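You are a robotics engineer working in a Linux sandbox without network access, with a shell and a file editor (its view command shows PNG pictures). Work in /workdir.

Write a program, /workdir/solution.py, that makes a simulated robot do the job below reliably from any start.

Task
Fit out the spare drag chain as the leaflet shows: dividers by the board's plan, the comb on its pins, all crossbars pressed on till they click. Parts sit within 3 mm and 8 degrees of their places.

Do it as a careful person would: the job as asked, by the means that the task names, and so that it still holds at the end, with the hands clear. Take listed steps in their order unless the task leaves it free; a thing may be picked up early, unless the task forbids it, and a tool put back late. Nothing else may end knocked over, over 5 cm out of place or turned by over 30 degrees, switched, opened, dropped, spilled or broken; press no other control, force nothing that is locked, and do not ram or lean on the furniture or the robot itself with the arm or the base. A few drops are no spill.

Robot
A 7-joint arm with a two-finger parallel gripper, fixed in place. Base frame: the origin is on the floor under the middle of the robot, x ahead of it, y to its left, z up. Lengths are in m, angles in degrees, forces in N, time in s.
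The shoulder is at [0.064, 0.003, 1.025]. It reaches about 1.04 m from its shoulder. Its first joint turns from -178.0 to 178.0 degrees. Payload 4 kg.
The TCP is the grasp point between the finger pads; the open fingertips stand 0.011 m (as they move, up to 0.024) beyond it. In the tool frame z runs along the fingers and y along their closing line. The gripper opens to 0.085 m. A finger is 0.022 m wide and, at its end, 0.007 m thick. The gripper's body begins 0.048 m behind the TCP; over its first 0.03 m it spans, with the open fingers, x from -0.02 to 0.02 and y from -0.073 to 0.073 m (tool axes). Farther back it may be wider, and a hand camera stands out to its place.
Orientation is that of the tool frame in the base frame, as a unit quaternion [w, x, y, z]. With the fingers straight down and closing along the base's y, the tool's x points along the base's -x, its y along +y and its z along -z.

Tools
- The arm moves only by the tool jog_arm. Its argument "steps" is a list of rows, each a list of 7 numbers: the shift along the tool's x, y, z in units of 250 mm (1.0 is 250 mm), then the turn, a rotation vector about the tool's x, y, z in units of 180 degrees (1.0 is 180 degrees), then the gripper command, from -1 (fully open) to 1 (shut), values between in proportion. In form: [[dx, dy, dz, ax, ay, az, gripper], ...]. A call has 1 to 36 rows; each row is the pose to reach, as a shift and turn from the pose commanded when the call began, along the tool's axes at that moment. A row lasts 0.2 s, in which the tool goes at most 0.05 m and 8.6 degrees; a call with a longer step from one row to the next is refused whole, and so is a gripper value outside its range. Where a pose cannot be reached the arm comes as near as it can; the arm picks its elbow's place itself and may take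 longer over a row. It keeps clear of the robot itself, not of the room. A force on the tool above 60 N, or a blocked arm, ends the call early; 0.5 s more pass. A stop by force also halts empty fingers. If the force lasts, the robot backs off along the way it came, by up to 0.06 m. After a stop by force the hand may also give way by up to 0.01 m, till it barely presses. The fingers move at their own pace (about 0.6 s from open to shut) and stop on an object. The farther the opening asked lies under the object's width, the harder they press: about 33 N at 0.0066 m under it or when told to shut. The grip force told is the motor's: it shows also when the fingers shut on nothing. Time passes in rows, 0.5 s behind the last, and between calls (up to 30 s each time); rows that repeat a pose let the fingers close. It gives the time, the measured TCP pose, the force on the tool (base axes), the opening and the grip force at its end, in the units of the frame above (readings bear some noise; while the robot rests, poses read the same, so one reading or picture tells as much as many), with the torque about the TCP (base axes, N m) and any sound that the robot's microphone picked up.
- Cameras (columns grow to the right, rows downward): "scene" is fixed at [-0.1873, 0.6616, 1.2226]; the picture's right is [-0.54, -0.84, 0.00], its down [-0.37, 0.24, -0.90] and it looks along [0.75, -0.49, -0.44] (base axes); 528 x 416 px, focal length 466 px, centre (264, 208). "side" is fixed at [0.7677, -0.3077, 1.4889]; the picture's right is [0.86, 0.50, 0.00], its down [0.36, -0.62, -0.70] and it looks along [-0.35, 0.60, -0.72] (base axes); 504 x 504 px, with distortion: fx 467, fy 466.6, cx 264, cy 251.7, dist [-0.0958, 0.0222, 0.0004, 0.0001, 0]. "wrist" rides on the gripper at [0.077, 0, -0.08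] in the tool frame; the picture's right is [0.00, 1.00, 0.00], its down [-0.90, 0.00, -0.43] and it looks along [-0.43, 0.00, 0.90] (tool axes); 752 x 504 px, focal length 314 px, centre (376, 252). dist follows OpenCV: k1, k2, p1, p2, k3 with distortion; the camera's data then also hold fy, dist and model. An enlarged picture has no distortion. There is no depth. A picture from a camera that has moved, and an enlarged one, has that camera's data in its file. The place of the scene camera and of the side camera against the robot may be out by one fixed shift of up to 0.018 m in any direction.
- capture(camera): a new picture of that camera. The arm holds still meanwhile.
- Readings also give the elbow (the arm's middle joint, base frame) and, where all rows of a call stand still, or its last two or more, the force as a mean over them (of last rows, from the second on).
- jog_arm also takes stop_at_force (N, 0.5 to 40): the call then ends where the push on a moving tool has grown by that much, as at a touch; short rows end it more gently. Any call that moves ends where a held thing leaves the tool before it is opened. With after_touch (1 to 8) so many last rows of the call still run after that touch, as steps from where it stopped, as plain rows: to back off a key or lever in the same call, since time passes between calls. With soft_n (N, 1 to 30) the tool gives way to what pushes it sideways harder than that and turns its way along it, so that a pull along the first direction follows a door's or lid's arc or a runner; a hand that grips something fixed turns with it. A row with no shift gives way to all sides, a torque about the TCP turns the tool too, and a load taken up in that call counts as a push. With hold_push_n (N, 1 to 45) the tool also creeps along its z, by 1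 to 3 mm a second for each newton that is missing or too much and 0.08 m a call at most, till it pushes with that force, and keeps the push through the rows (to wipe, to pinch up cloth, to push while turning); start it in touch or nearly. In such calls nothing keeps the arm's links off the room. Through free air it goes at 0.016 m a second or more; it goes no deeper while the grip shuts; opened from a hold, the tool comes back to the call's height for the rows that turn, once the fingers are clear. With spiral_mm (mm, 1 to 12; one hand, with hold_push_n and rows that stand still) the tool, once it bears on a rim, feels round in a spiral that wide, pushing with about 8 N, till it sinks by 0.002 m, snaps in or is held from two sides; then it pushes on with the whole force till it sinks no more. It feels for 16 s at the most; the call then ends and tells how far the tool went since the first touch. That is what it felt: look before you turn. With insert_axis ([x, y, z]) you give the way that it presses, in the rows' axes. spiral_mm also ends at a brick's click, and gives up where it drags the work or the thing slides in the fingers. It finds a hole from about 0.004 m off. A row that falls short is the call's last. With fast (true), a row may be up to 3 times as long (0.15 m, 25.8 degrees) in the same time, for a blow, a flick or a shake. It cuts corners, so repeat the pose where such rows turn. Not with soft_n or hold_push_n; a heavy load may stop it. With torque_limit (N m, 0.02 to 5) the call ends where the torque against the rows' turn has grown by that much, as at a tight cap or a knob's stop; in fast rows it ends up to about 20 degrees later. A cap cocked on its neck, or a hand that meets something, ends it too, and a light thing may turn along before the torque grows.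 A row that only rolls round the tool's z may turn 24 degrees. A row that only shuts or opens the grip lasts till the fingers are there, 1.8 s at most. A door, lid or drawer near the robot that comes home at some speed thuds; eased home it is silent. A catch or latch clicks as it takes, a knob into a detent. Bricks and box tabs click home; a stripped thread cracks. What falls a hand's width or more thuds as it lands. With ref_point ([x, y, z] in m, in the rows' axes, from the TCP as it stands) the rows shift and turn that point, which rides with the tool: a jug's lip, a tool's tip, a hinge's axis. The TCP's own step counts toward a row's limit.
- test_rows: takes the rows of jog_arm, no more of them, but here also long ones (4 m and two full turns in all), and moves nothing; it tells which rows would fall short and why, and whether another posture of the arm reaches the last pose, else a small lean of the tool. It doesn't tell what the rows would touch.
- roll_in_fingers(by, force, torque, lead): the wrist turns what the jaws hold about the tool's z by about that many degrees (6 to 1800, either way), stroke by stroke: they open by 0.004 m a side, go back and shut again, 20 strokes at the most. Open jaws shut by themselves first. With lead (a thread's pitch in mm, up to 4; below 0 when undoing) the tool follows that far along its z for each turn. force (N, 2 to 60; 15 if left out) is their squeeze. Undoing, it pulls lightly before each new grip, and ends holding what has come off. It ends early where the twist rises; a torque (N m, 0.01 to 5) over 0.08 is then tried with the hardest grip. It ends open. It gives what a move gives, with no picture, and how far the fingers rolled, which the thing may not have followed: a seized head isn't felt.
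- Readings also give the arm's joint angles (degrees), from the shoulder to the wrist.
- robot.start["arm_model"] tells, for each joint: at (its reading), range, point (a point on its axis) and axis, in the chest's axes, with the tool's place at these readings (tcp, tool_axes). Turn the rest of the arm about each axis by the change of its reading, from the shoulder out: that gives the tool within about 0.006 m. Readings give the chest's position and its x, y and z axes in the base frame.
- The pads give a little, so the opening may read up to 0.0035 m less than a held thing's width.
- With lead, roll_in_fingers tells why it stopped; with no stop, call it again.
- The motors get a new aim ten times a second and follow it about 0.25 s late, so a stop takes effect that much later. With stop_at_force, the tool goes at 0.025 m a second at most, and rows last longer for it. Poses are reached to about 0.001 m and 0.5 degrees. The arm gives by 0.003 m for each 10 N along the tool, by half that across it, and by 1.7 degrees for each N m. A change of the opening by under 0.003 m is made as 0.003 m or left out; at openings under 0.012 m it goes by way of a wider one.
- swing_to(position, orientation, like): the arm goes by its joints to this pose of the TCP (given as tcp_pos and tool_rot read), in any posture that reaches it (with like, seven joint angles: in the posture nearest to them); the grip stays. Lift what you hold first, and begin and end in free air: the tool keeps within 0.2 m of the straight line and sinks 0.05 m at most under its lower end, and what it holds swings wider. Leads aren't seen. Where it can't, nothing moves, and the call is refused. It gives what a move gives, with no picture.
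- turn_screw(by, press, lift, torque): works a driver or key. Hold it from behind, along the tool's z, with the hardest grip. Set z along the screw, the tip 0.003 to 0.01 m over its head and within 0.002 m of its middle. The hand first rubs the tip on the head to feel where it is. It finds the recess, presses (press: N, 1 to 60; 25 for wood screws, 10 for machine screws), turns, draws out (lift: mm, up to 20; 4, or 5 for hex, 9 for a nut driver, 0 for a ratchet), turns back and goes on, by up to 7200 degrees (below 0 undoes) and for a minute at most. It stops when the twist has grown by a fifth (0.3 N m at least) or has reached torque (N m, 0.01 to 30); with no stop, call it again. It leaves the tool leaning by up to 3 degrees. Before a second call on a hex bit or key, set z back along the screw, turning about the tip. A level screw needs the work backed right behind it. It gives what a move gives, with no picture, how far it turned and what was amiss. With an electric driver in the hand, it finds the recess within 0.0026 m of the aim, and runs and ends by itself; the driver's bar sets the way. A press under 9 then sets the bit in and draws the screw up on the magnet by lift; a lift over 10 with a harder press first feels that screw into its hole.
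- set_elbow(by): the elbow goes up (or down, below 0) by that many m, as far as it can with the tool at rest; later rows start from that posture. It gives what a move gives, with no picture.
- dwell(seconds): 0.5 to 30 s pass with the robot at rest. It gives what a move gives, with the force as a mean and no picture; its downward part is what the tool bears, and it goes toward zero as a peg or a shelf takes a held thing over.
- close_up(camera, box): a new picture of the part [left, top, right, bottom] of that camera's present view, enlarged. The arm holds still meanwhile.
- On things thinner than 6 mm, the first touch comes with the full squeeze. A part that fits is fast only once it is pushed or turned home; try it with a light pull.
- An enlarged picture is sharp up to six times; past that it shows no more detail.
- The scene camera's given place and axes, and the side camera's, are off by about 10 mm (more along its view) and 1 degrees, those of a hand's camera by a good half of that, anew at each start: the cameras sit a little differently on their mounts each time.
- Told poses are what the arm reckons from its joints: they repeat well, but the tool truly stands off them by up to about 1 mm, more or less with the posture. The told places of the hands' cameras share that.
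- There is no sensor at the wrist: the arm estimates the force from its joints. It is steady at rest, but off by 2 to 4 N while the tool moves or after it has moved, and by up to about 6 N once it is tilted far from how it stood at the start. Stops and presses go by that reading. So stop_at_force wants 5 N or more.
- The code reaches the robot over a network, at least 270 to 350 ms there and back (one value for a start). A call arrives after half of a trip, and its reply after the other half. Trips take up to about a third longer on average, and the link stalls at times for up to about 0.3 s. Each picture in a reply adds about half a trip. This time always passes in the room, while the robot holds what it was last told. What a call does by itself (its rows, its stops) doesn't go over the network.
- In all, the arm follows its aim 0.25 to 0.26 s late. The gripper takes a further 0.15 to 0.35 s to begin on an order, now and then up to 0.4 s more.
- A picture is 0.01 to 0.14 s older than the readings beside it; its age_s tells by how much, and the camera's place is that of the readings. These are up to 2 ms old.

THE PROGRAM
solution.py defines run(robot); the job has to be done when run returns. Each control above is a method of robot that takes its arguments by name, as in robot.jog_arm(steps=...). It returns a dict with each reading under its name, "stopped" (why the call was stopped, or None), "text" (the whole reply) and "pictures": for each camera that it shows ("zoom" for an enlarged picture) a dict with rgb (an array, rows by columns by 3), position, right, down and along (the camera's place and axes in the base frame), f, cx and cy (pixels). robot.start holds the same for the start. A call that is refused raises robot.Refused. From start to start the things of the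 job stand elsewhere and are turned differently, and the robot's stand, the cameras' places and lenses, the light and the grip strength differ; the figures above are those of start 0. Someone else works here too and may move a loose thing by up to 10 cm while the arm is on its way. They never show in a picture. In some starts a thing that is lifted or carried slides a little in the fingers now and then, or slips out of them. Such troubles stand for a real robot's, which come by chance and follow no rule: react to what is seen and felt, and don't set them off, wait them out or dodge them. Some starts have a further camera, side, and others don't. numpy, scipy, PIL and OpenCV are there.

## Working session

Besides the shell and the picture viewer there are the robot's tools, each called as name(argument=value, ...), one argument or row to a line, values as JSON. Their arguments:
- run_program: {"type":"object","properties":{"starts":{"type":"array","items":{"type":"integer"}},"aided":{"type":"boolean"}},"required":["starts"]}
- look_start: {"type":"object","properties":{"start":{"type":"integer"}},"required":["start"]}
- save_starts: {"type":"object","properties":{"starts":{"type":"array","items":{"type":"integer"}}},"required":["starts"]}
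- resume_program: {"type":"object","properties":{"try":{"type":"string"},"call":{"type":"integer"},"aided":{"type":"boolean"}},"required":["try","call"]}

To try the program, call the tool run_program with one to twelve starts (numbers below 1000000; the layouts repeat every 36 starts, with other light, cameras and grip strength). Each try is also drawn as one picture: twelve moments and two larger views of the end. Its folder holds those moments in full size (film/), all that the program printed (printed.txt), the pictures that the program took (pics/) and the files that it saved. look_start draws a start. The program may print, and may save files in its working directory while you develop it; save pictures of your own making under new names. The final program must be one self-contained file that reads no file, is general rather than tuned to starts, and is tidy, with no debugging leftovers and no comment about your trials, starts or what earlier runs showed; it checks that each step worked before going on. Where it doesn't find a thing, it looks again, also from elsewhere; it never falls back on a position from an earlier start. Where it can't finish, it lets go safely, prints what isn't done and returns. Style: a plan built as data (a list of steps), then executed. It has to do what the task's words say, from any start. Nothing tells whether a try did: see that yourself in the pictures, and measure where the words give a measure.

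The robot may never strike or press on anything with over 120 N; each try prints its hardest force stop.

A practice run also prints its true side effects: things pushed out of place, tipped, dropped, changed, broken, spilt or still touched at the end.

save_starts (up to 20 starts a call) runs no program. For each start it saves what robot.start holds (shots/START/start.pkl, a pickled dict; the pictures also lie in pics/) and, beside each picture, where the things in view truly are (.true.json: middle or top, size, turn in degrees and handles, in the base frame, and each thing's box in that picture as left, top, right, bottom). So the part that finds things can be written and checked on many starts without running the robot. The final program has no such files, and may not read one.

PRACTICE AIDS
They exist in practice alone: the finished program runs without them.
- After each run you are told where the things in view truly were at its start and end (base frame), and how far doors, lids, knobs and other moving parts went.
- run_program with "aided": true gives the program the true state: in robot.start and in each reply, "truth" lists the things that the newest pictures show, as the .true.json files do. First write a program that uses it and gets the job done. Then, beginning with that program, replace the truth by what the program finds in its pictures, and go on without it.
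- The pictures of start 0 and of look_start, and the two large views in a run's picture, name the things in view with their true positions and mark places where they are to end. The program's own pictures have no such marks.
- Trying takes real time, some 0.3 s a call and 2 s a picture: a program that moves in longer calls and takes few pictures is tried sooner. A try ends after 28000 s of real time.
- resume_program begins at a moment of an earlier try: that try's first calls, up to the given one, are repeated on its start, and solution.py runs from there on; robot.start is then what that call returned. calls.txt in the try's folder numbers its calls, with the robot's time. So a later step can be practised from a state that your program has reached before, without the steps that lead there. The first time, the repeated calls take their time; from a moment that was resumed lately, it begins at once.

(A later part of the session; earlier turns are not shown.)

```bash
cd /workdir && cat src/c_view* src/d_kit* src/e_parts*
```

```text
# ---------------------------------------------------------------- pictures

class View:
    """One picture with its camera; `mount` corrects the camera's told place, `gains` its colour cast."""

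    def __init__(self, picture, mount=Pose(), hand=Solids([]), gains=1.0):
        axes = np.column_stack([picture['right'], picture['down'], picture['along']])
        self.told = Pose(1000 * np.array(picture['position']), Rotation.from_matrix(axes).as_matrix())
        self.camera = self.told @ mount
        self.rgb = np.asarray(picture['rgb'], np.float32)
        self.f = float(picture['f'])
        self.centre = vec(picture['cx'], picture['cy']) - 0.5
        self.size = vec(self.rgb.shape[1], self.rgb.shape[0])
        self.hand, self.gains = hand, gains
        self.tints = {}

    def tint(self, kind):
        if kind not in self.tints:
            self.tints[kind] = kind.tint(*cv2.GaussianBlur(self.rgb * self.gains, (0, 0), 0.8).transpose(2, 0, 1))
        return self.tints[kind]

    def scale(self, points):
        """The mm that a pixel covers at these points."""
        return (points - self.camera.p) @ self.camera.R[:, 2] / self.f

    def past_hand(self):
        """1 for the pixels that the hand leaves free, else 0."""
        free = np.ones(self.rgb.shape[:2], np.float32)
        for pose, half in self.hand.boxes:
            pixels = np.clip(self.project(pose(corners(*zip(-half, half)))), -1e5, 1e5)
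            cv2.fillConvexPoly(free, cv2.convexHull(pixels.astype(np.int32)), 0)
        return free

    def project(self, points):
        q = (points - self.camera.p) @ self.camera.R
        return self.centre + self.f * q[..., :2] / np.maximum(q[..., 2:], 1.0)

    def inside(self, pixels, margin=2.0):
        return np.all((pixels >= margin) & (pixels <= self.size - 1 - margin), axis=-1)

    def from_above(self, image, frame, rect, z, cell):
        """The image redrawn on a level grid of the frame: rows along v, columns along u."""
        u, v = np.meshgrid(np.arange(rect[0], rect[1], cell), np.arange(rect[2], rect[3], cell))
        pixels = self.project(frame(np.stack([u, v, np.full_like(u, z)], -1))).astype(np.float32)
        pixels = np.clip(pixels, -10, self.size.astype(np.float32) + 10)
        drawn = cv2.remap(image, pixels[..., 0], pixels[..., 1], cv2.INTER_LINEAR)
        return drawn, self.inside(pixels, 0.0)


def sample(image, pixels):
    return map_coordinates(image, [pixels[..., 1], pixels[..., 0]], order=1, mode='nearest')


# ---------------------------------------------------------------- finding the board

def draw_pattern(pattern, rect, cell):
    """The rect of a pattern as a picture with pixels of this size."""
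    ground, patches = pattern
    u, v = np.meshgrid(*((np.arange(4 * len(np.arange(low, high, cell))) - 1.5) * cell / 4 + low
                         for low, high in (rect[:2], rect[2:])))
    drawing = np.full(u.shape, ground, np.float32)
    for (u0, u1, v0, v1), shade in patches:
        drawing[(u >= u0) & (u < u1) & (v >= v0) & (v < v1)] = shade
    return cv2.resize(drawing, None, fx=0.25, fy=0.25, interpolation=cv2.INTER_AREA)


def fine_detail(image, cell):
    """Local contrast alone: large light and dark areas and the exposure drop out."""
    image = np.sqrt(image + 5)
    detail = image - cv2.GaussianBlur(image, (0, 0), 10.0 / cell)
    return detail / np.sqrt(cv2.GaussianBlur(detail ** 2, (0, 0), 20.0 / cell) + 0.5)


def match_pattern(view, pattern, rect, frames, reach, cell):
    """Slide the pattern's rect by up to `reach` (u, v) about each frame; gives the best score and frame."""
    reach = cell * np.round(np.array(reach) / cell)
    wide = np.array(rect) + np.repeat(reach, 2) * (-1, 1, -1, 1)
    drawing = fine_detail(draw_pattern(pattern, rect, cell), cell)
    blue = cv2.GaussianBlur(view.rgb[..., 2], (0, 0), 0.8)
    best = (-1.0, frames[0])
    for frame in frames:
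        drawn, seen = view.from_above(blue, frame, wide, LABEL_Z, cell)
        drawn[~seen] = blue.mean()
        grain = np.indices(drawn.shape).sum(0) % 2 * 0.2        # keeps blank areas from scoring
        scores = cv2.matchTemplate(fine_detail(drawn, cell) + grain.astype(np.float32), drawing, cv2.TM_CCOEFF_NORMED)
        _, score, _, at = cv2.minMaxLoc(scores)
        if score > best[0]:
            best = (score, frame @ Pose((*(np.array(at) * cell - reach), 0)))
    return best


def spot_kit(view, near, reach):
    """Search a picture for the board at any turn; gives the score and the rough kit frame."""
    rect = (-90, 155, -150, 30)
    frames = [Pose(near, turn('z', yaw)) for yaw in range(0, 360, 5)]
    _, frame = match_pattern(view, KIT_PATTERN, rect, frames, (reach, reach), 5.0)
    frames = [frame @ Pose(R=turn('z', yaw)) for yaw in range(-4, 5)]
    return match_pattern(view, KIT_PATTERN, rect, frames, (12, 12), 2.5)


def spot_leaflet(view, kit):
    """Search a picture for the leaflet behind the board; gives the score and its frame."""
    frames = [kit @ Pose((0, v, BENCH_Z), turn('z', yaw) @ LEAFLET_SLOPE)
              for v, yaw in product(range(150, 360, 5), range(-30, 31, 3))]
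    return match_pattern(view, LEAFLET_PATTERN, (-204, 204, 8, 284), frames, (200, 0), 4.0)


def label_edges():
    """Points on the printed edges of the labels, and the directions from light to dark there."""
    points, normals = [], []
    rects = [(LABEL, 1), (NAME_TAG, 1)] + [(cell_rect(*cell), -1) for cell in CELLS]
    for (u0, u1, v0, v1), sign in rects:
        for u in np.linspace(u0 + 3, u1 - 3, int((u1 - u0) / 6)):
            points += [(u, v0, LABEL_Z), (u, v1, LABEL_Z)]
            normals += [(0, -sign, 0), (0, sign, 0)]
        for v in np.linspace(v0 + 3, v1 - 3, int((v1 - v0) / 4)):
            points += [(u0, v, LABEL_Z), (u1, v, LABEL_Z)]
            normals += [(-sign, 0, 0), (sign, 0, 0)]
    return np.array(points, float), np.array(normals, float)


def measure_edges(view, kit, reach):
    """Find the labels' edges near where the kit frame puts them.

    Gives kit points, the pixels at which they are seen and the directions across them."""
    points, normals = label_edges()
    offsets = np.linspace(-reach, reach, 31)
    along = np.cross(normals, UP)
    grid = (points[:, None, None] + offsets[:, None, None] * normals[:, None, None]
            + np.linspace(-1.5, 1.5, 5)[:, None] * along[:, None, None])
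    pixels = view.project(kit(grid))
    profile = sample(cv2.GaussianBlur(view.rgb[..., 2], (0, 0), 0.8), pixels).mean(2)
    drop = np.maximum(profile[:, :-2] - profile[:, 2:], 0)
    weight = np.maximum(drop - 0.6 * drop.max(1, keepdims=True), 0) + 1e-9
    offset = weight @ offsets[1:-1] / weight.sum(1)
    spread = np.sqrt((weight * (offsets[1:-1] - offset[:, None]) ** 2).sum(1) / weight.sum(1))
    light, dark = profile[:, :8].mean(1), profile[:, -8:].mean(1)
    good = (view.inside(pixels).all((1, 2)) & (light > 1.1 * dark) & (light > 0.4 * np.percentile(light, 90))
            & (np.abs(offset) < 0.75 * reach) & (spread < 0.35 * reach))
    found = points[good] + offset[good, None] * normals[good]
    seen = view.project(kit(found))
    tangent = view.project(kit(found + along[good])) - seen
    across = tangent[:, ::-1] * (1, -1) / np.linalg.norm(tangent, axis=1, keepdims=True)
    return points[good], seen, across


def fit_labels(views, guesses, mount):
    """Fit the kit frame and the camera's mount to the labels in these views.

    Each view has its own first guess of the frame. Gives the frame, the mount and, for each
    view, the share of the label's edge points that agree."""
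    kit, start = guesses[0], mount
    prior = vec(8, 8, 8, 1, 1, 1)

    def state(x):
        return guesses[0] @ Pose(x[:3], turn('z', x[3])), start.nudged(x[4:] * prior)

    def misfits(x, edges):
        kit, mount = state(x)
        out = []
        for view, (points, seen, across) in zip(views, edges):
            view.camera = view.told @ mount
            out.append(((view.project(kit(points)) - seen) * across).sum(1) * view.scale(kit(points)))
        return out

    x = np.zeros(10)
    for stage, reach in enumerate((3.5, 2.5, 2.0)):
        edges = [measure_edges(view, kit if stage else guess, reach) for view, guess in zip(views, guesses)]
        x = least_squares(lambda x: np.concatenate(misfits(x, edges) + [0.01 * x[:4], 0.3 * x[4:]]),
                          x, loss='soft_l1', f_scale=0.3).x
        kit, mount = state(x)
        errors = misfits(x, edges)
    total = len(label_edges()[0])
    return kit, mount, [np.sum(np.abs(e) < 0.8) / total for e in errors]


def white_balance(views, kit):
    """The gains that turn the board's top grey."""
    drawn = [view.from_above(view.rgb, kit, (-160, 260, -145, -25), 0, 4.0) for view in views]
    colours = np.vstack([image[seen] for image, seen in drawn])
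    colours = colours[(colours.min(1) > 50) & (colours.max(1) < 245)]
    return np.median(colours.mean(1, keepdims=True) / colours, axis=0).astype(np.float32)


def read_cells(views, kit):
    """The plan's cells: True for yellow, False for dark, None where a part hides the cell."""
    cells = {}
    for cell in CELLS:
        u0, u1, v0, v1 = cell_rect(*cell)
        points = kit(corners(np.linspace(u0 + 2, u1 - 2, 12), np.linspace(v0 + 2, v1 - 2, 6), (LABEL_Z,)))
        yellow = dark = 0
        for view in views:
            pixels = view.project(points)
            bare = view.inside(pixels) & (sample(view.past_hand(), pixels) > 0.99)
            for kind in (COMB, CROSSBAR):
                bare &= sample(cv2.dilate(view.tint(kind), np.ones((5, 5))), pixels) < 0
            tinted = sample(view.tint(DIVIDER), pixels) > 0
            yellow, dark = yellow + np.sum(bare & tinted), dark + np.sum(bare & ~tinted)
        cells[cell] = yellow > dark if abs(yellow - dark) > 15 + 0.4 * (yellow + dark) else None
    return cells


def marked_cells(cells):
    """The cells that take a divider, or None if hidden ones leave that open: there is one for each holder."""
    yellow = [cell for cell in CELLS if cells[cell]]
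    possible = [cell for cell in CELLS if cells[cell] is None or cells[cell]]
    if len(yellow) in (len(HOLDERS), len(possible)):
        return yellow
    return possible if len(possible) == len(HOLDERS) else None


# ---------------------------------------------------------------- finding the parts

@dataclass
class Clutter:
    """What spoils a part's outline: solids in front of it, and things of its own colour anywhere in line."""
    solids: Solids
    twins: Solids

    def spoil(self, points, view):
        eye = view.camera.p
        return (self.solids + view.hand).hide(points, eye) | self.twins.hide(3 * points - 2 * eye, eye)


def outline(kind, pose, view):
    """Points on the part's outline in this view, in its own frame, and the outward directions there."""
    points, normals, hulls = [], [], []
    scale = view.scale(pose.p)
    for piece in kind.pieces:
        pixels = view.project(pose(piece))
        order = cv2.convexHull(pixels.astype(np.float32), returnPoints=False).ravel()
        sides = pixels[np.roll(order, -1)] - pixels[order]
        outward = unit(sides[:, ::-1] * (1, -1))
        hulls.append((pixels[order], outward))
        for a, b, side, normal in zip(piece[order], piece[np.roll(order, -1)], sides, outward):
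            count = int(np.linalg.norm(side) * scale / 1.3)
            points += [a + (b - a) * (k + 0.5) / count for k in range(count)]
            normals += [normal] * count
    points, normals = np.reshape(points, (-1, 3)), np.reshape(normals, (-1, 2))
    beside = view.project(pose(points)) + normals * 0.5 / scale
    free = np.all([((beside[:, None] - start) * outward).sum(2).max(1) > 0 for start, outward in hulls], 0)
    return points[free], normals[free]


def match_outline(kind, pose, view, clutter, reach):
    """For the outline points in sight: the points, their directions, the nearest pixels at which
    the part's colour ends, and whether there is one within reach."""
    points, normals = outline(kind, pose, view)
    pixels = view.project(pose(points))
    inset = pose(points * (1 - 0.5 / kind.half))
    seen = view.inside(pixels) & ~clutter.spoil(inset, view)
    points, normals, pixels = points[seen], normals[seen], pixels[seen]
    offsets = np.linspace(-1, 1, 41) * max(reach / view.scale(pose.p), 2.0)
    profile = sample(view.tint(kind), pixels[:, None] + offsets[:, None] * normals[:, None])
    before, after = profile[:, :-1], profile[:, 1:]
    crossing = offsets[:-1] + (offsets[1] - offsets[0]) * before / np.maximum(before - after, 1e-9)
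    crossing[(before <= 0) | (after > 0)] = 1e6
    nearest = crossing[np.arange(len(points)), np.abs(crossing).argmin(1)]
    return points, normals, pixels + nearest[:, None] * normals, nearest < 1e6


def agreement(kind, pose, views, clutter):
    """The share of the outline in sight that the pictures bear out, from 0 to 1."""
    merit, count = 0.0, 0
    for view in views:
        points, _, edge, _ = match_outline(kind, pose, view, clutter, 2.0)
        scale = view.scale(pose.p)
        error = np.linalg.norm(edge - view.project(pose(points)), axis=1) * scale
        merit += np.exp(-0.5 * (error / (0.4 + 0.6 * scale)) ** 2).sum()
        count += len(points)
    return merit / max(count, 15)


def fit_pose(kind, guess, views, clutter, slack=(8, 8, 8, 12, 12, 12), reaches=(8, 6, 4, 3, 2, 1.2)):
    """Draw the part's outline onto its colour's edges; `slack` is the guess's likely error in its own
    axes. Gives the pose and its agreement."""
    x, slack = np.zeros(6), vec(*slack)
    for reach in reaches:
        matches = []
        for view in views:
            points, normals, edge, found = match_outline(kind, guess.nudged(x), view, clutter, reach)
            matches.append((view, points[found], normals[found], edge[found]))

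        def misfits(x):
            pose = guess.nudged(x)
            return np.concatenate([((view.project(pose(points)) - edge) * normals).sum(1) * view.scale(pose.p)
                                   for view, points, normals, edge in matches])

        for _ in range(4):
            error = misfits(x)
            slope = np.column_stack([misfits(x + step) - error for step in 0.01 * np.eye(6)]) / 0.01
            weighted = slope.T / (1 + (error / (0.25 * reach)) ** 2) / (0.4 * reach) ** 2
            x = x - np.linalg.solve(weighted @ slope + np.diag(slack ** -2), weighted @ error + x / slack ** 2)
    pose = guess.nudged(x)
    return pose, agreement(kind, pose, views, clutter)


def footprint(half, yaw, cell):
    """A filter that answers with 1 to a patch of these half sizes standing alone."""
    steps = np.arange(-int(np.hypot(*half) / cell) - 3, int(np.hypot(*half) / cell) + 4) * cell
    beyond = (np.abs(np.stack(np.meshgrid(steps, steps), -1) @ turn('z', yaw)[:2, :2]) - half).max(-1)
    core, rim = beyond < 0.1, (beyond > 2.0) & (beyond < 6.0)
    return (core / core.sum() - 0.7 * rim / rim.sum()).astype(np.float32)


def spot_parts(kind, views, kit, rect, cell=2.0):
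    """Places in the rect at which all views show a patch like this kind of part.

    Gives, the likeliest place first, a list of rough poses for each: one for each stance."""
    layers = [np.dstack([(view.tint(kind) > 0).astype(np.float32), view.past_hand()]) for view in views]
    u, v = np.meshgrid(np.arange(rect[0], rect[1], cell), np.arange(rect[2], rect[3], cell))
    ground, span, maps = ground_at(u, v), np.ones((int(2 * kind.half.max() / cell) + 1,) * 2), []
    for stance in kind.stances:
        half, best = np.abs(stance[:2]) @ kind.half, None
        for level in LEVELS:
            z = level + kind.height(stance)
            can_rest = cv2.dilate((np.abs(ground - level) < 7).astype(np.uint8), span) * (ground < z + 2)
            drawn = np.array([view.from_above(layer, kit, rect, z, cell)[0] for view, layer in zip(views, layers)])
            seen = drawn[..., 1] > 0.99
            patch = np.where(seen, drawn[..., 0], 1).min(0) * np.choose(np.minimum(seen.sum(0), 2), (0, 0.8, 1))
            for yaw in range(0, 180, 12):
                score = cv2.filter2D(patch.astype(np.float32), -1, footprint(half, yaw, cell)) * can_rest - z / 1000
                found = np.stack(np.broadcast_arrays(score, z, yaw))
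                best = found if best is None else np.where(score > best[0], found, best)
        maps.append(best)
    maps = np.array(maps)
    places = []
    while maps[:, 0].max() > 0.4 and len(places) < 16:
        stance, row, column = np.unravel_index(maps[:, 0].argmax(), maps[:, 0].shape)
        offsets = np.stack([u - u[row, column], v - v[row, column]], -1) @ turn('z', maps[stance, 2, row, column])[:2, :2]
        near = np.all(np.abs(offsets) < np.abs(kind.stances[stance][:2]) @ kind.half * (1.3, 1) + 6, axis=-1)
        poses = []
        for R, (score, z, yaw) in zip(kind.stances, maps):
            at = np.unravel_index(np.where(near, score, -9).argmax(), score.shape)
            poses.append(kit @ Pose((u[at], v[at], z[at]), turn('z', yaw[at]) @ R))
        places.append(poses)
        maps[:, 0, near] = 0
    return places


def best_fit(kind, guesses, views, clutter):
    """The best of the fits from these guesses, and its agreement; one with little in sight counts for less."""
    def worth(fit):
        pose, merit = fit
        in_sight = sum(len(match_outline(kind, pose, view, clutter, 2.0)[0]) for view in views)
        return merit * in_sight ** 0.3 * (clutter.solids.gap(pose.p[None]) > -2)

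    fits = [fit_pose(kind, guess, views, clutter) for guess in guesses]
    return grounded(kind, max(fits, key=worth), views, clutter)


def grounded(kind, fit, views, clutter):
    """Nothing floats: a fit that does is let down till it touches, and made again at that height."""
    pose, merit = fit
    skin = kind.solid(pose).surface(3.0)
    drop = next((drop for drop in np.arange(0, 16, 0.5) if clutter.solids.gap(skin - drop * UP) < 0.3), 0)
    if drop < 3:
        return fit
    slack = (*np.where(np.abs(pose.R[2]) > 0.8, 0.05, 3.0), 3, 3, 3)
    lower = fit_pose(kind, pose.shifted(-drop * UP), views, clutter, slack, (4, 3, 2, 1.2))
    return (lower[0], merit) if lower[1] > 0.6 * merit else fit


def levelled(kind, pose):
    """The pose set level, if its tilt is no more than the pictures can be out by; they tell heights least well."""
    axis = pose.R[:, np.abs(pose.R[2]).argmax()]
    level = Pose(pose.p, spin(turn_onto(axis, np.sign(axis[2]) * UP)) @ pose.R)
    tips = corners(*zip(-kind.half, kind.half))
    return level if np.linalg.norm((level(tips) - pose(tips)) * (1, 1, 0.5), axis=1).max() < 1.25 else pose


def is_solid(kind, pose, views):
    """Whether the colour fills the middle too, as that of two printed cells does not."""
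    middles = [(view, view.project(pose.p)[None]) for view in views]
    return any(view.inside(pixel)[0] and sample(view.tint(kind), pixel)[0] > 0 for view, pixel in middles)


def is_claimed(pose, parts, views):
    """Whether one of these parts already accounts for the patch of colour at this pose."""
    return any(solids_of(parts).hide((2 * pose.p - view.camera.p)[None], view.camera.p)[0]
               for view in views if view.inside(view.project(pose.p)))


def ribs_seen(pose, views):
    """How clearly the views show ribs on a crossbar's face, were it lying so; about 1 for a bare face."""
    height = CROSSBAR.half[2]
    ribbed, plain = [], []
    for view, end in product(views, (1, -1)):
        grid = corners(end * np.arange(8, 34, 0.15), np.linspace(-4, 4, 25), (height,)).reshape(-1, 25, 3)
        pixels = view.project(pose(grid))
        if view.inside(pixels).all() and angle_between(view.camera.p - pose.p, pose.R[:, 2]) < 65:
            profile = np.log(sample(view.rgb.sum(2), pixels).mean(1) + 10)
            dips = (gaussian_filter1d(profile, 5) - gaussian_filter1d(profile, 1)) ** 2
            ribbed.append(dips[-70:-5].mean())
            plain.append(dips[5:70].mean())
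    return np.sqrt(np.sum(ribbed) / np.sum(plain)) if ribbed else None
```

```bash
cd /workdir && cat src/h_bench* src/i_planner*
```

```text
# ---------------------------------------------------------------- moving about and looking

SEARCH_HEIGHT = 1110.0      # of the TCP, above all that stands on the bench
# Sets of views over the bench: their distance, their slant along v and their targets.
WIDE = (380.0, 0.0, ((-190, -70), (30, 0), (250, -70), (270, 90)))
FROM_NEAR_SIDE = (260.0, -0.45, ((-230, 0), (-70, 0), (90, 0), (250, 0)))
FROM_FAR_SIDE = (260.0, 0.3, ((230, 70), (80, 70), (-70, 70), (-230, 70)))


class Bench:
    """What is known of the bench, and the moves and looks that keep it known."""

    def __init__(self, robot):
        self.robot, self.arm = robot, Arm(robot)
        self.start_view = View(robot.start['pictures']['wrist'])
        self.eye = self.arm.tool.inv() @ self.start_view.told
        self.mount, self.gains = Pose(), 1.0
        self.kit = self.leaflet = None
        self.loose = []
        self.fitted = {}
        self.suspects = []      # seats to be seen to again before the work goes on
        self.held = self.grasp = None

    def others(self, part, kind=None):
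        """The parts that lie on the bench or sit in the chain, apart from this one."""
        return [other for other in self.loose + list(self.fitted.values())
                if other not in (part, self.held) and kind in (None, other.kind)]

    def obstacles(self, part=None):
        return KIT_SOLIDS.at(self.kit) + solids_of(self.others(part))

    def clutter(self, part):
        twins = solids_of(self.others(part, part.kind))
        if part.kind is DIVIDER:
            twins += YELLOWISH.at(self.kit)
        return Clutter(self.obstacles(part), twins.grown(1.5))

    def leaflet_room(self):
        return LEAFLET_ROOM.at(self.leaflet) if self.leaflet else ANY_LEAFLET_ROOM.at(self.kit)

    def clearance(self, tool, solids, narrow, wide, load=np.empty((0, 3))):
        """How far the hand, with its fingers between these openings, stays from the solids and the leaflet."""
        points = tool(np.vstack([finger_points(narrow, wide), HAND_BODY, load]))
        return min(solids.gap(points[points[:, 2] < self.kit.p[2] + 100]), self.leaflet_room().gap(points))

    def move(self, goal, pace, **options):
        arrived = self.arm.go(goal, pace, **options)
        self.check_hold()
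        return arrived

    def way_to(self, goal):
        """Poses that lead up as far as is needed, across, and down to the goal."""
        arm, solids = self.arm, self.obstacles()
        narrow, wide = sorted((round(arm.width), round(self.grasp.width if self.held else arm.opening)))
        load = self.held.kind.solid(self.grasp.tool.inv()).surface(6.0) if self.held else np.empty((0, 3))
        best = (-np.inf, None, None)
        for lift, back in product((0, 10, 20, 35, 50, 65, 80, 100, 130, 170), (0, 40)):
            level = min(arm.aim.p[2], goal.p[2]) + lift
            up, over = (Pose((*end.p[:2], max(end.p[2], level)) - back * self.kit.R[:, 1], end.R)
                        for end in (arm.aim, goal))
            if lift >= back:
                gap = min(self.clearance(pose, solids, narrow, wide, load) for pose in arm.path(up, over, 15.0))
                best = max(best, (min(gap, 12.0), up, over), key=lambda way: way[0])
                if gap >= 12:
                    break
        _, up, over = best
        return arm.path(arm.aim, up) + [up] + arm.path(up, over) + [over] + arm.path(over, goal, 25.0) + [goal]

    def travel(self, goal):
        for attempt in range(3):
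            if not self.held and (self.arm.is_wound_up() or attempt == 2):
                self.swing_above(self.arm.bearing(self.arm.aim.p))
            arrived = self.arm.follow(self.way_to(goal))
            self.check_hold()
            if arrived:
                return
        raise Trouble('the arm did not get there')

    def rise(self, height):
        self.arm.go(Pose((*self.arm.aim.p[:2], max(self.arm.aim.p[2], height)), self.arm.aim.R), 25.0)

    def swing_above(self, bearing, pitch=-10):
        """Take up the plain posture at this bearing, high over the bench."""
        arm, R = self.arm, turn('z', wrap(bearing))
        goal = Pose(arm.shoulder * (1, 1, 0) + R @ vec(480, 0, SEARCH_HEIGHT), R @ turn('y', pitch) @ DOWN)
        self.rise(SEARCH_HEIGHT)
        if arm.tool.p[2] < SEARCH_HEIGHT - 20:
            arm.go(Pose(goal.p, arm.aim.R), 25.0)
        arm.swing(goal)

    def check_hold(self):
        """Notice if the held part has gone; it will be looked for under the hand."""
        if self.held and self.arm.width < min(0.5 * self.grasp.width, 2 * self.held.kind.half.min() - 2):
            part, self.held = self.held, None
            pose = self.arm.tool @ self.grasp.tool.inv()
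            part.pose, part.stray = Pose((*pose.p[:2], self.kit.p[2] + FLOOR_Z), pose.R), True
            raise Trouble(f'a {part.kind.name} slipped out of the fingers')

    def picture(self, target=None, radius=None):
        """From where the hand stands: all that it sees, or enlarged to `radius` round the target."""
        whole = self.start_view
        middle, half = whole.size / 2, whole.size / 2
        if target is not None:
            seen = (self.arm.tool @ self.eye @ self.mount).inv()(target)
            half = half * np.clip(radius * whole.f / seen[2] / half[1], 1 / 6, 1)
            middle = np.clip(whole.centre + whole.f * seen[:2] / seen[2], half, whole.size - half)
        reply = self.robot.close_up(camera='wrist', box=[*(middle - half).tolist(), *(middle + half).tolist()])
        width = max(self.arm.width, 0.0)
        return View(reply['pictures']['zoom'], self.mount, fingers(width, width).at(self.arm.tool), self.gains)

    def viewpoint(self, target, distance, sight, heading):
        """The tool pose from which the target is seen along `sight`, well above the fingertips."""
        line = self.eye.R @ unit(vec(0, -0.22, 1))
        R = turn('z', self.arm.bearing(target) + heading) @ DOWN
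        for wanted in (-UP, sight):
            R = spin(turn_onto(R @ line, wanted)) @ R
        return Pose(target - distance * sight - R @ self.eye.p, R)

    def look(self, target, distance, slant, radius=None, heading=None):
        """Picture the target from above, moved aside by `slant` times the distance if the arm can."""
        heading = self.arm.heading(self.arm.aim) if heading is None else heading
        outward = turn('z', self.arm.bearing(target))[:, 0]
        options = []
        for side, inward, farther in product(range(-120, 121, 15), (0, 0.2, 0.4, 0.7, -0.2, -0.4), (0, 40)):
            tool = self.viewpoint(target, distance + farther, unit(inward * outward - slant - UP), side)
            strain = self.arm.strain(tool)
            if strain < 0.9:
                options.append((3 * strain ** 2 + 5 * abs(inward) + abs(side - heading) / 100 + farther / 40, tool))
        solids = self.obstacles()
        for _, tool in sorted(options, key=lambda option: option[0]):
            if self.clearance(tool, solids, 0, FULL_OPENING) > 15:
                self.travel(tool)
                return self.picture(target, radius) if radius else self.picture()
        raise Trouble('there is no place to look from')

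    def two_views(self, part, radius):
        """Close pictures of a part from either side, a little toward its ends; of a stray, from where least hides it."""
        pose, solids = part.pose, self.obstacles(part)
        skin, aside = part.kind.solid(pose).surface(5.0), self.kit.R[:, 1]
        slants = [turn('z', azimuth(pose.R[:, 0]) + yaw) @ vec(0.2, 0.33, 0) for yaw in (0, 60, 120)]
        pairs = [(bias * aside + slant, bias * aside - slant) for bias, slant in product((0, 0.2, -0.2), slants)]

        def hidden(pair):
            return round(max(solids.hide(skin, pose.p + 190 * unit(UP + slant)).mean() for slant in pair) / 0.15)

        pair = min(pairs, key=hidden) if part.stray else pairs[0]
        eye = self.arm.tool(self.eye.p) - pose.p
        return [self.look(pose.p, 190.0, slant, radius) for slant in sorted(pair, key=lambda slant: -eye @ slant)]

    def spot_board(self, first):
        """Look down from high up, at this bearing and then to its sides, till the board shows."""
        for offset, pitch in product((0, 40, -40, 80, -80), (-10, -35)):
            self.swing_above(first + offset, pitch)
            view = self.picture()
            height = self.kit.p[2] if self.kit else BENCH_HEIGHT
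            score, kit = spot_kit(view, vec(*view.camera.p[:2], height), 500)
            if score > 0.55:
                return kit
        raise Trouble('the board is not to be seen')

    def label_views(self):
        """Pictures of the plan from four sides, and the kit frame as each of them shows it."""
        views, frames = [], []
        outward = turn('z', self.arm.bearing(self.kit.p))[:, 0]
        for u, heading, slant in ((-30, 0, -0.1), (40, 75, 0.1), (110, 0, 0.3), (40, -75, -0.3)):
            views.append(self.look(self.kit((u, -85, 0)), 240.0, slant * outward, 140.0, heading))
            turns = [self.kit @ Pose(R=turn('z', yaw)) for yaw in range(-2, 3)]
            frames.append(match_pattern(views[-1], KIT_PATTERN, (-70, 150, -150, -35), turns, (25, 25), 1.0)[1])
        return views, frames

    def overviews(self, distance, slant, targets):
        return [self.look(self.kit((u, v, 0)), distance, slant * self.kit.R[:, 1], heading=0) for u, v in targets]

    def locate_board(self, bearing):
        """Fit the kit frame, and the hand camera's mount with it, to pictures of the labels.

        Gives the close and the wide pictures."""
        for _ in range(3):
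            self.kit = self.spot_board(bearing)
            close, frames = self.label_views()
            kit, mount, shares = fit_labels(close, frames, self.mount)
            if np.median(shares) > 0.5:
                self.kit, self.mount = kit, mount
                wide = self.overviews(*WIDE)
                self.kit, self.mount, _ = fit_labels(close + wide, [kit] * len(close + wide), mount)
                self.gains = white_balance(wide, self.kit)
                for view in close + wide:
                    view.gains = self.gains
                return close, wide
        raise Trouble("the board's labels cannot be made out")

    def locate_leaflet(self):
        """Until it is found, the hand keeps out of all the room in which it may stand."""
        for u in (0, 120, -120):
            view = self.look(self.kit((u, 280, 100)), 420.0, -0.6 * self.kit.R[:, 1], heading=0)
            score, leaflet = spot_leaflet(view, self.kit)
            if score > 0.33:
                self.leaflet = leaflet
                break

    def follow_board(self):
        """See whether the board has moved; if so find it again, and move what it carries with it."""
        before = self.kit
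        view = self.look(before((40, -85, 0)), 240.0, np.zeros(3), 140.0)
        kit, _, shares = fit_labels([view], [before], self.mount)
        if shares[0] < 0.4 or np.linalg.norm((kit.p - before.p)[:2]) > 1.5 or misalignment(kit, before) > 0.6:
            self.locate_board(self.arm.bearing(before.p))
            for part in self.others(None):
                if Solids.spanning([(*BOARD, 0, 100)]).at(before).gap(part.pose.p[None]) < 0:
                    part.pose = self.kit @ before.inv() @ part.pose

    def survey(self, kind, views, stray=False):
        """Add the parts of this kind that the views show to the loose ones, unless they are known.

        A stray may be half hidden: it need not fit as well, but has to be borne out from close by."""
        for guesses in spot_parts(kind, views, self.kit, SURROUNDINGS):
            part, known = Part(kind, guesses[0], stray), self.others(None, kind)
            if not is_claimed(part.pose, known, views):
                part.pose, merit = best_fit(kind, guesses, views, self.clutter(part))
                if (merit > (0.4 if stray else 0.5) and is_solid(kind, part.pose, views)
                        and not is_claimed(part.pose, known, views) and (not stray or self.inspect(part))):
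                    self.loose.append(part)

    def search(self, kind):
        """Look over the bench from above, then from either side, till all parts of this kind are known."""
        for sweep in (WIDE, FROM_NEAR_SIDE, FROM_FAR_SIDE):
            views = self.overviews(*sweep)
            for some in [views] + [[view] for view in views]:
                self.survey(kind, some, stray=True)
                if len(self.others(None, kind)) >= kind.count:
                    return

    def measure(self, part, views):
        """The best fit near where the part is thought to be. A stray may be hidden in one of the views."""
        u, v, _ = self.kit.inv()(part.pose.p)
        others, guesses = self.others(part, part.kind), [part.pose]
        for some in [views] + [[view] for view in views if part.stray]:
            places = spot_parts(part.kind, some, self.kit, (u - 100, u + 100, v - 100, v + 100))
            guesses += next((place for place in places if not is_claimed(place[0], others, some)), [])
        return best_fit(part.kind, guesses, views, self.clutter(part))

    def inspect(self, part):
        """Measure a loose part's pose from close by; False if it is not there."""
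        kind, margin = part.kind, 70 if part.stray else 22
        for _ in range(4):
            views = self.two_views(part, kind.half[0] + margin)
            pose, merit = self.measure(part, views)
            if merit < 0.4 or not is_solid(kind, pose, views):
                return False
            shift, part.pose = np.linalg.norm(pose.p - part.pose.p), levelled(kind, pose)
            if shift < 15 and merit > 0.6 and margin == 22:
                if kind is CROSSBAR:
                    self.find_ribs(part, views)
                return True
            margin = 22
        return False

    def find_ribs(self, bar, views):
        """Turn a crossbar's frame so that z points out of its ribbed face."""
        for side in (1, -1, 0):
            for pose in (bar.pose, bar.pose @ FLIP):
                ribs = ribs_seen(pose, views)
                if ribs is not None:
                    bar.pose = pose if ribs > 3 else pose @ FLIP
                    return
            if side:
                face = unit(np.cross(bar.pose.R[:, 0], UP))
                toward_robot = np.sign(face @ (self.arm.shoulder - bar.pose.p))
                views = [self.look(bar.pose.p, 190.0, 0.8 * side * toward_robot * face, 55.0)]


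# ---------------------------------------------------------------- choosing a move

MAX_LEAN = 62.0             # of the hand when it turns a part over
SEATING_LEAN = 32.0         # of the hand over the chain
MAKESHIFTS = list(product((0, 12, -12, 24, -24), (0, 1, -1, 1.3, -1.3)))      # skews and sides of a grasp
RELAY_COST, TURN_COST, DEAREST = 3.0, 12.0, 90.0
CHAIN_ROOM = Solids.spanning([(*PLATE, 0, 100)])
FREE_PATCHES = ((-125, -85), (215, -80), (225, 10), (235, 90), (260, -90), (-125, -110), (40, -85))


@dataclass(frozen=True)
class Move:
    """A part is gripped so and brought to `goal`, a pose in the base frame, in the seat."""
    cost: float
    grasp: Grasp = None
    seat: Seat = None
    goal: Pose = None


class Planner(Bench):
    """Weighs grasps and places by the hand's lean, the arm's strain and the firmness of the grip."""

    def effort(self, tool):
        strain = self.arm.strain(tool)
        return (lean_of(tool) / 25) ** 2 + 3 * strain ** 2 if strain < 1 else np.inf

    def backed_off(self, kind, grasp, pose, solids, opening):
        """The grasp, drawn back till the hand is clear with the part at this pose; None if it never is."""
        def is_clear(grasp):
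            spare = 1.3 if pad_area(kind, grasp) > 200 else 0.0       # height that a broad hold can do without
            return self.clearance((pose @ grasp.tool).shifted(-spare * UP), solids, grasp.width, opening) > 1.2

        if not is_clear(grasp):
            for step in (16, 8, 4, 2, 1, 0.5):
                trial = grasp.drawn_back(step)
                if pad_area(kind, trial) >= 6 and not is_clear(trial):
                    grasp = trial
            grasp = grasp.drawn_back(0.5)
        return grasp if pad_area(kind, grasp) >= 6 else None

    def best_move(self, part, seats, max_lean, ceiling=DEAREST, makeshift=(), start=None):
        """The cheapest grasp that works both where the part lies and at one of the (seat, cost) pairs."""
        kind, start = part.kind, start or part.pose
        standing = [other for other in self.others(part, DIVIDER) if abs(other.pose.R[2, 1]) < 0.5]
        solids = self.obstacles(part) + solids_of(standing).grown(vec(0, 4, 4))     # they tip at a touch
        goals = [(seat, self.kit @ seat.pose @ way, cost) for seat, cost in seats for way in kind.ways]
        grasps = [(cost, grasp, start @ grasp.askew @ grasp.tool) for grasp, cost in all_grasps(kind, *makeshift)]
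        grasps = [(cost + self.effort(tool), grasp, tool) for cost, grasp, tool in grasps if lean_of(tool) < MAX_LEAN]
        best = Move(ceiling)
        for cost, grasp, tool in sorted(grasps, key=lambda option: option[0]):
            cost += 6 * sum(np.linalg.norm(tool.p - miss.p) < 15 and misalignment(tool, miss) < 20
                            for miss in part.misses)
            grasp = cost < best.cost and self.backed_off(kind, grasp, start @ grasp.askew, solids, grasp.opening)
            if not grasp:
                continue
            least = cost + frailty(kind, grasp)
            for seat, goal, extra in goals:
                if least + extra < best.cost and -goal.R[2] @ grasp.tool.R[:, 2] > np.cos(np.radians(max_lean)):
                    effort = self.effort(goal @ grasp.tool)
                    final = (least + extra + effort < best.cost
                             and self.backed_off(kind, grasp, goal, solids, grasp.release))
                    if final and cost + extra + effort + frailty(kind, final) < best.cost:
                        best = Move(cost + extra + effort + frailty(kind, final), final, seat, goal)
        return best

    def free_patches(self, part):
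        """The two patches of the board that have the most room for the part."""
        solids, reach = solids_of(self.others(part)), part.kind.half[0] + 8
        ring = np.array([turn('z', angle) @ vec(radius, 0, 5)
                         for angle, radius in product(range(0, 360, 20), (0, reach / 2, reach))])
        return sorted(FREE_PATCHES, key=lambda patch: -min(solids.gap(self.kit(ring + (*patch, 0))), 20))[:2]

    def free_holders(self, part):
        solids = solids_of(self.others(part))
        return [seat for seat in HOLDER_SEATS if solids.gap(self.kit((*seat.pose.p[:2], 5))[None]) > 20]

    def on_board(self, part, roll, axis='x'):
        """Seats on the free patches in which the part is rolled so far about that axis."""
        turns = [turn('z', yaw) @ turn(axis, roll) for yaw in range(0, 360, 30)]
        return [Seat(part.kind, Pose((*patch, part.kind.height(R)), R))
                for patch, R in product(self.free_patches(part), turns)]

    def turning_effort(self, seat):
        """What it will take to pick a part up from this seat for a quarter turn toward upright."""
        pose, efforts = self.kit @ seat.pose, []
        for sign, lean in product((1, -1), (-45, 45)):
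            y, z = sign * pose.R[:, 0], spin(lean * pose.R[:, 0]) @ -UP
            if z @ pose.R[:, 2] < 0 or pose.R[2, 2] < -0.7:
                efforts.append(self.effort(Pose(pose.p, np.column_stack([np.cross(y, z), y, z]))))
        return min(efforts)

    def places_for_divider(self, part):
        """A divider is stood in a holder or on the board. One that lies flat is first laid on top of
        a holder, where slanting fingers have room to reach its edges."""
        holders = self.free_holders(part)
        upright = [(seat, RELAY_COST) for seat in holders] + [(seat, 2 * RELAY_COST) for seat in self.on_board(part, 0)]
        places = list(upright)
        if part.stray:
            places += [(seat, cost) for axis, cost in (('y', 25.0), ('x', 45.0)) for seat in self.on_board(part, 90, axis)]
        for holder in holders if abs(part.pose.R[2, 2]) < 0.9 else []:
            top = Seat(DIVIDER, Pose((*holder.pose.p[:2], HOLDER_Z + DIVIDER.half[1]), ACROSS @ turn('x', 90)))
            ahead = self.best_move(part, upright, MAX_LEAN, 35.0, start=self.kit @ top.pose)
            if ahead.grasp or part.stray:
                places.append((top, RELAY_COST + ahead.cost))
        return places

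    def resting_places(self, part):
        """Where to lay the part down, as it lies or a quarter turn nearer to upright, and at what cost.

        Each move that it has had makes the next one without a turn dearer."""
        if part.kind is DIVIDER:
            return self.places_for_divider(part)
        roll, places = 90 * round(angle_between(part.pose.R[:, 2], UP) / 90), []
        for end, short in [(roll, 0)] + [(roll - 90, short) for short in part.kind.short_by if roll]:
            for seat, settled in zip(self.on_board(part, end + short), self.on_board(part, end)):
                ahead = end and end / 90 * TURN_COST + self.turning_effort(settled)
                places.append((seat, RELAY_COST * (1 + 2 * part.moves * (end == roll)) + short / 12 + ahead))
        return places

    def is_in_chain(self, part):
        return CHAIN_ROOM.at(self.kit).gap(part.pose.p[None]) < 0

    def choose_part(self, seat):
        """Strays come first, above all those in the chain. A seat close by a neighbour needs an
        upright hand, and so a part in easy reach."""
        crowded = solids_of(self.fitted.values()).gap(self.kit(seat.pose.p)[None]) < 25

        def rank(part):
            distance = np.linalg.norm(part.pose.p - self.arm.shoulder)
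            return (not self.is_in_chain(part), part.failures // 2, not part.stray,
                    distance if crowded or part.kind is not DIVIDER else -distance)

        return min((part for part in self.loose if part.kind is seat.kind), key=rank, default=None)

    def choose_detour(self, part, places, move=Move(DEAREST)):
        """The best move to one of these places, unless the given one is better."""
        for makeshift in MAKESHIFTS:
            detour = self.best_move(part, places, MAX_LEAN, move.cost, makeshift)
            move = detour if detour.grasp else move
            if move.grasp and pad_area(part.kind, move.grasp) >= 35:
                break
        return move

    def choose_move(self, part, seat):
        """Straight into the seat, or else to a place from which that is easier."""
        move = Move(DEAREST) if self.suspects else self.best_move(part, [(seat, 0.0)], SEATING_LEAN)
        if not move.grasp or move.cost > 2 * RELAY_COST and (part.stray or not part.laid_out):
            return self.choose_detour(part, self.resting_places(part), move)
        return move

    def choose_neighbour(self, part):
        """The closest part that may be taken out of the way, if one is close enough to hinder the fingers."""
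        covered = [seat.pose.p[0] for seat in self.fitted if seat.kind is CROSSBAR]
        movable = [other for other in self.loose if other is not part]
        movable += [other for seat, other in self.fitted.items() if seat.kind is DIVIDER and seat.pose.p[0] not in covered]
        skin = part.kind.solid(part.pose).surface(3.0)
        gaps = {other: solids_of([other]).gap(skin) for other in movable}
        return min((other for other in movable if gaps[other] < 25), key=gaps.get, default=None)

    def shifts_to_room(self, part):
        """The level shifts, along free ways, that give the hand more room round the part; the best first."""
        skin = part.kind.solid(part.pose).surface(3.0)
        floor = skin[:, 2].min()
        walls = (self.obstacles(part) + self.leaflet_room()).rising_above(floor + 4)
        column = corners(part.pose.p[:1], part.pose.p[1:2], floor + np.arange(2, 50, 8))
        snug, room, gains = min(walls.gap(skin), 0) - 0.7, min(walls.gap(column), 40), []
        for angle in range(0, 360, 15):
            for length in range(4, 64, 4):
                shift = length * (self.kit.R @ turn('z', angle))[:, 0]
                if walls.gap(skin + shift) < snug:
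                    break
                gains.append((min(walls.gap(column + shift), 40) - room - length / 10, shift))
        return [shift for gain, shift in sorted(gains, key=lambda option: -option[0]) if gain > 2]

    def choose_drag(self, part):
        """The pose in which the shut fingertips touch the part's top, and the shift that draws it
        into the open; None if there is no such way."""
        skin, solids, tools = part.kind.solid(part.pose).surface(1.5), self.obstacles(part), []
        for du, dv, yaw in product(range(-12, 13, 4), range(-12, 13, 4), range(0, 360, 30)):
            tool = Pose(part.pose.p + self.kit.R @ vec(du, dv, 0), self.kit.R @ turn('z', yaw) @ DOWN)
            under = skin[np.all(np.abs(tool.inv()(skin)[:, :2]) < (10, 5), axis=1)]
            if len(under):
                touch = under[under[:, 2] > under[:, 2].max() - 0.5].mean(0)
                tool.p[2] = under[:, 2].max() + tip_reach(0)
                tools.append((self.effort(tool) + np.linalg.norm((touch - part.pose.p)[:2]) / 4, tool))
        tools = [tool for cost, tool in sorted(tools, key=lambda option: option[0])
                 if cost < np.inf and self.clearance(tool, solids, 0, 0) > 1.2]
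        for shift, tool in product(self.shifts_to_room(part)[:30], tools[:40]):
            if all(self.clearance(tool.shifted(share * shift), solids, 0, 0) > 1.2 for share in (1, 0.5, 0.25, 0.75)):
                return tool, shift
        return None
```

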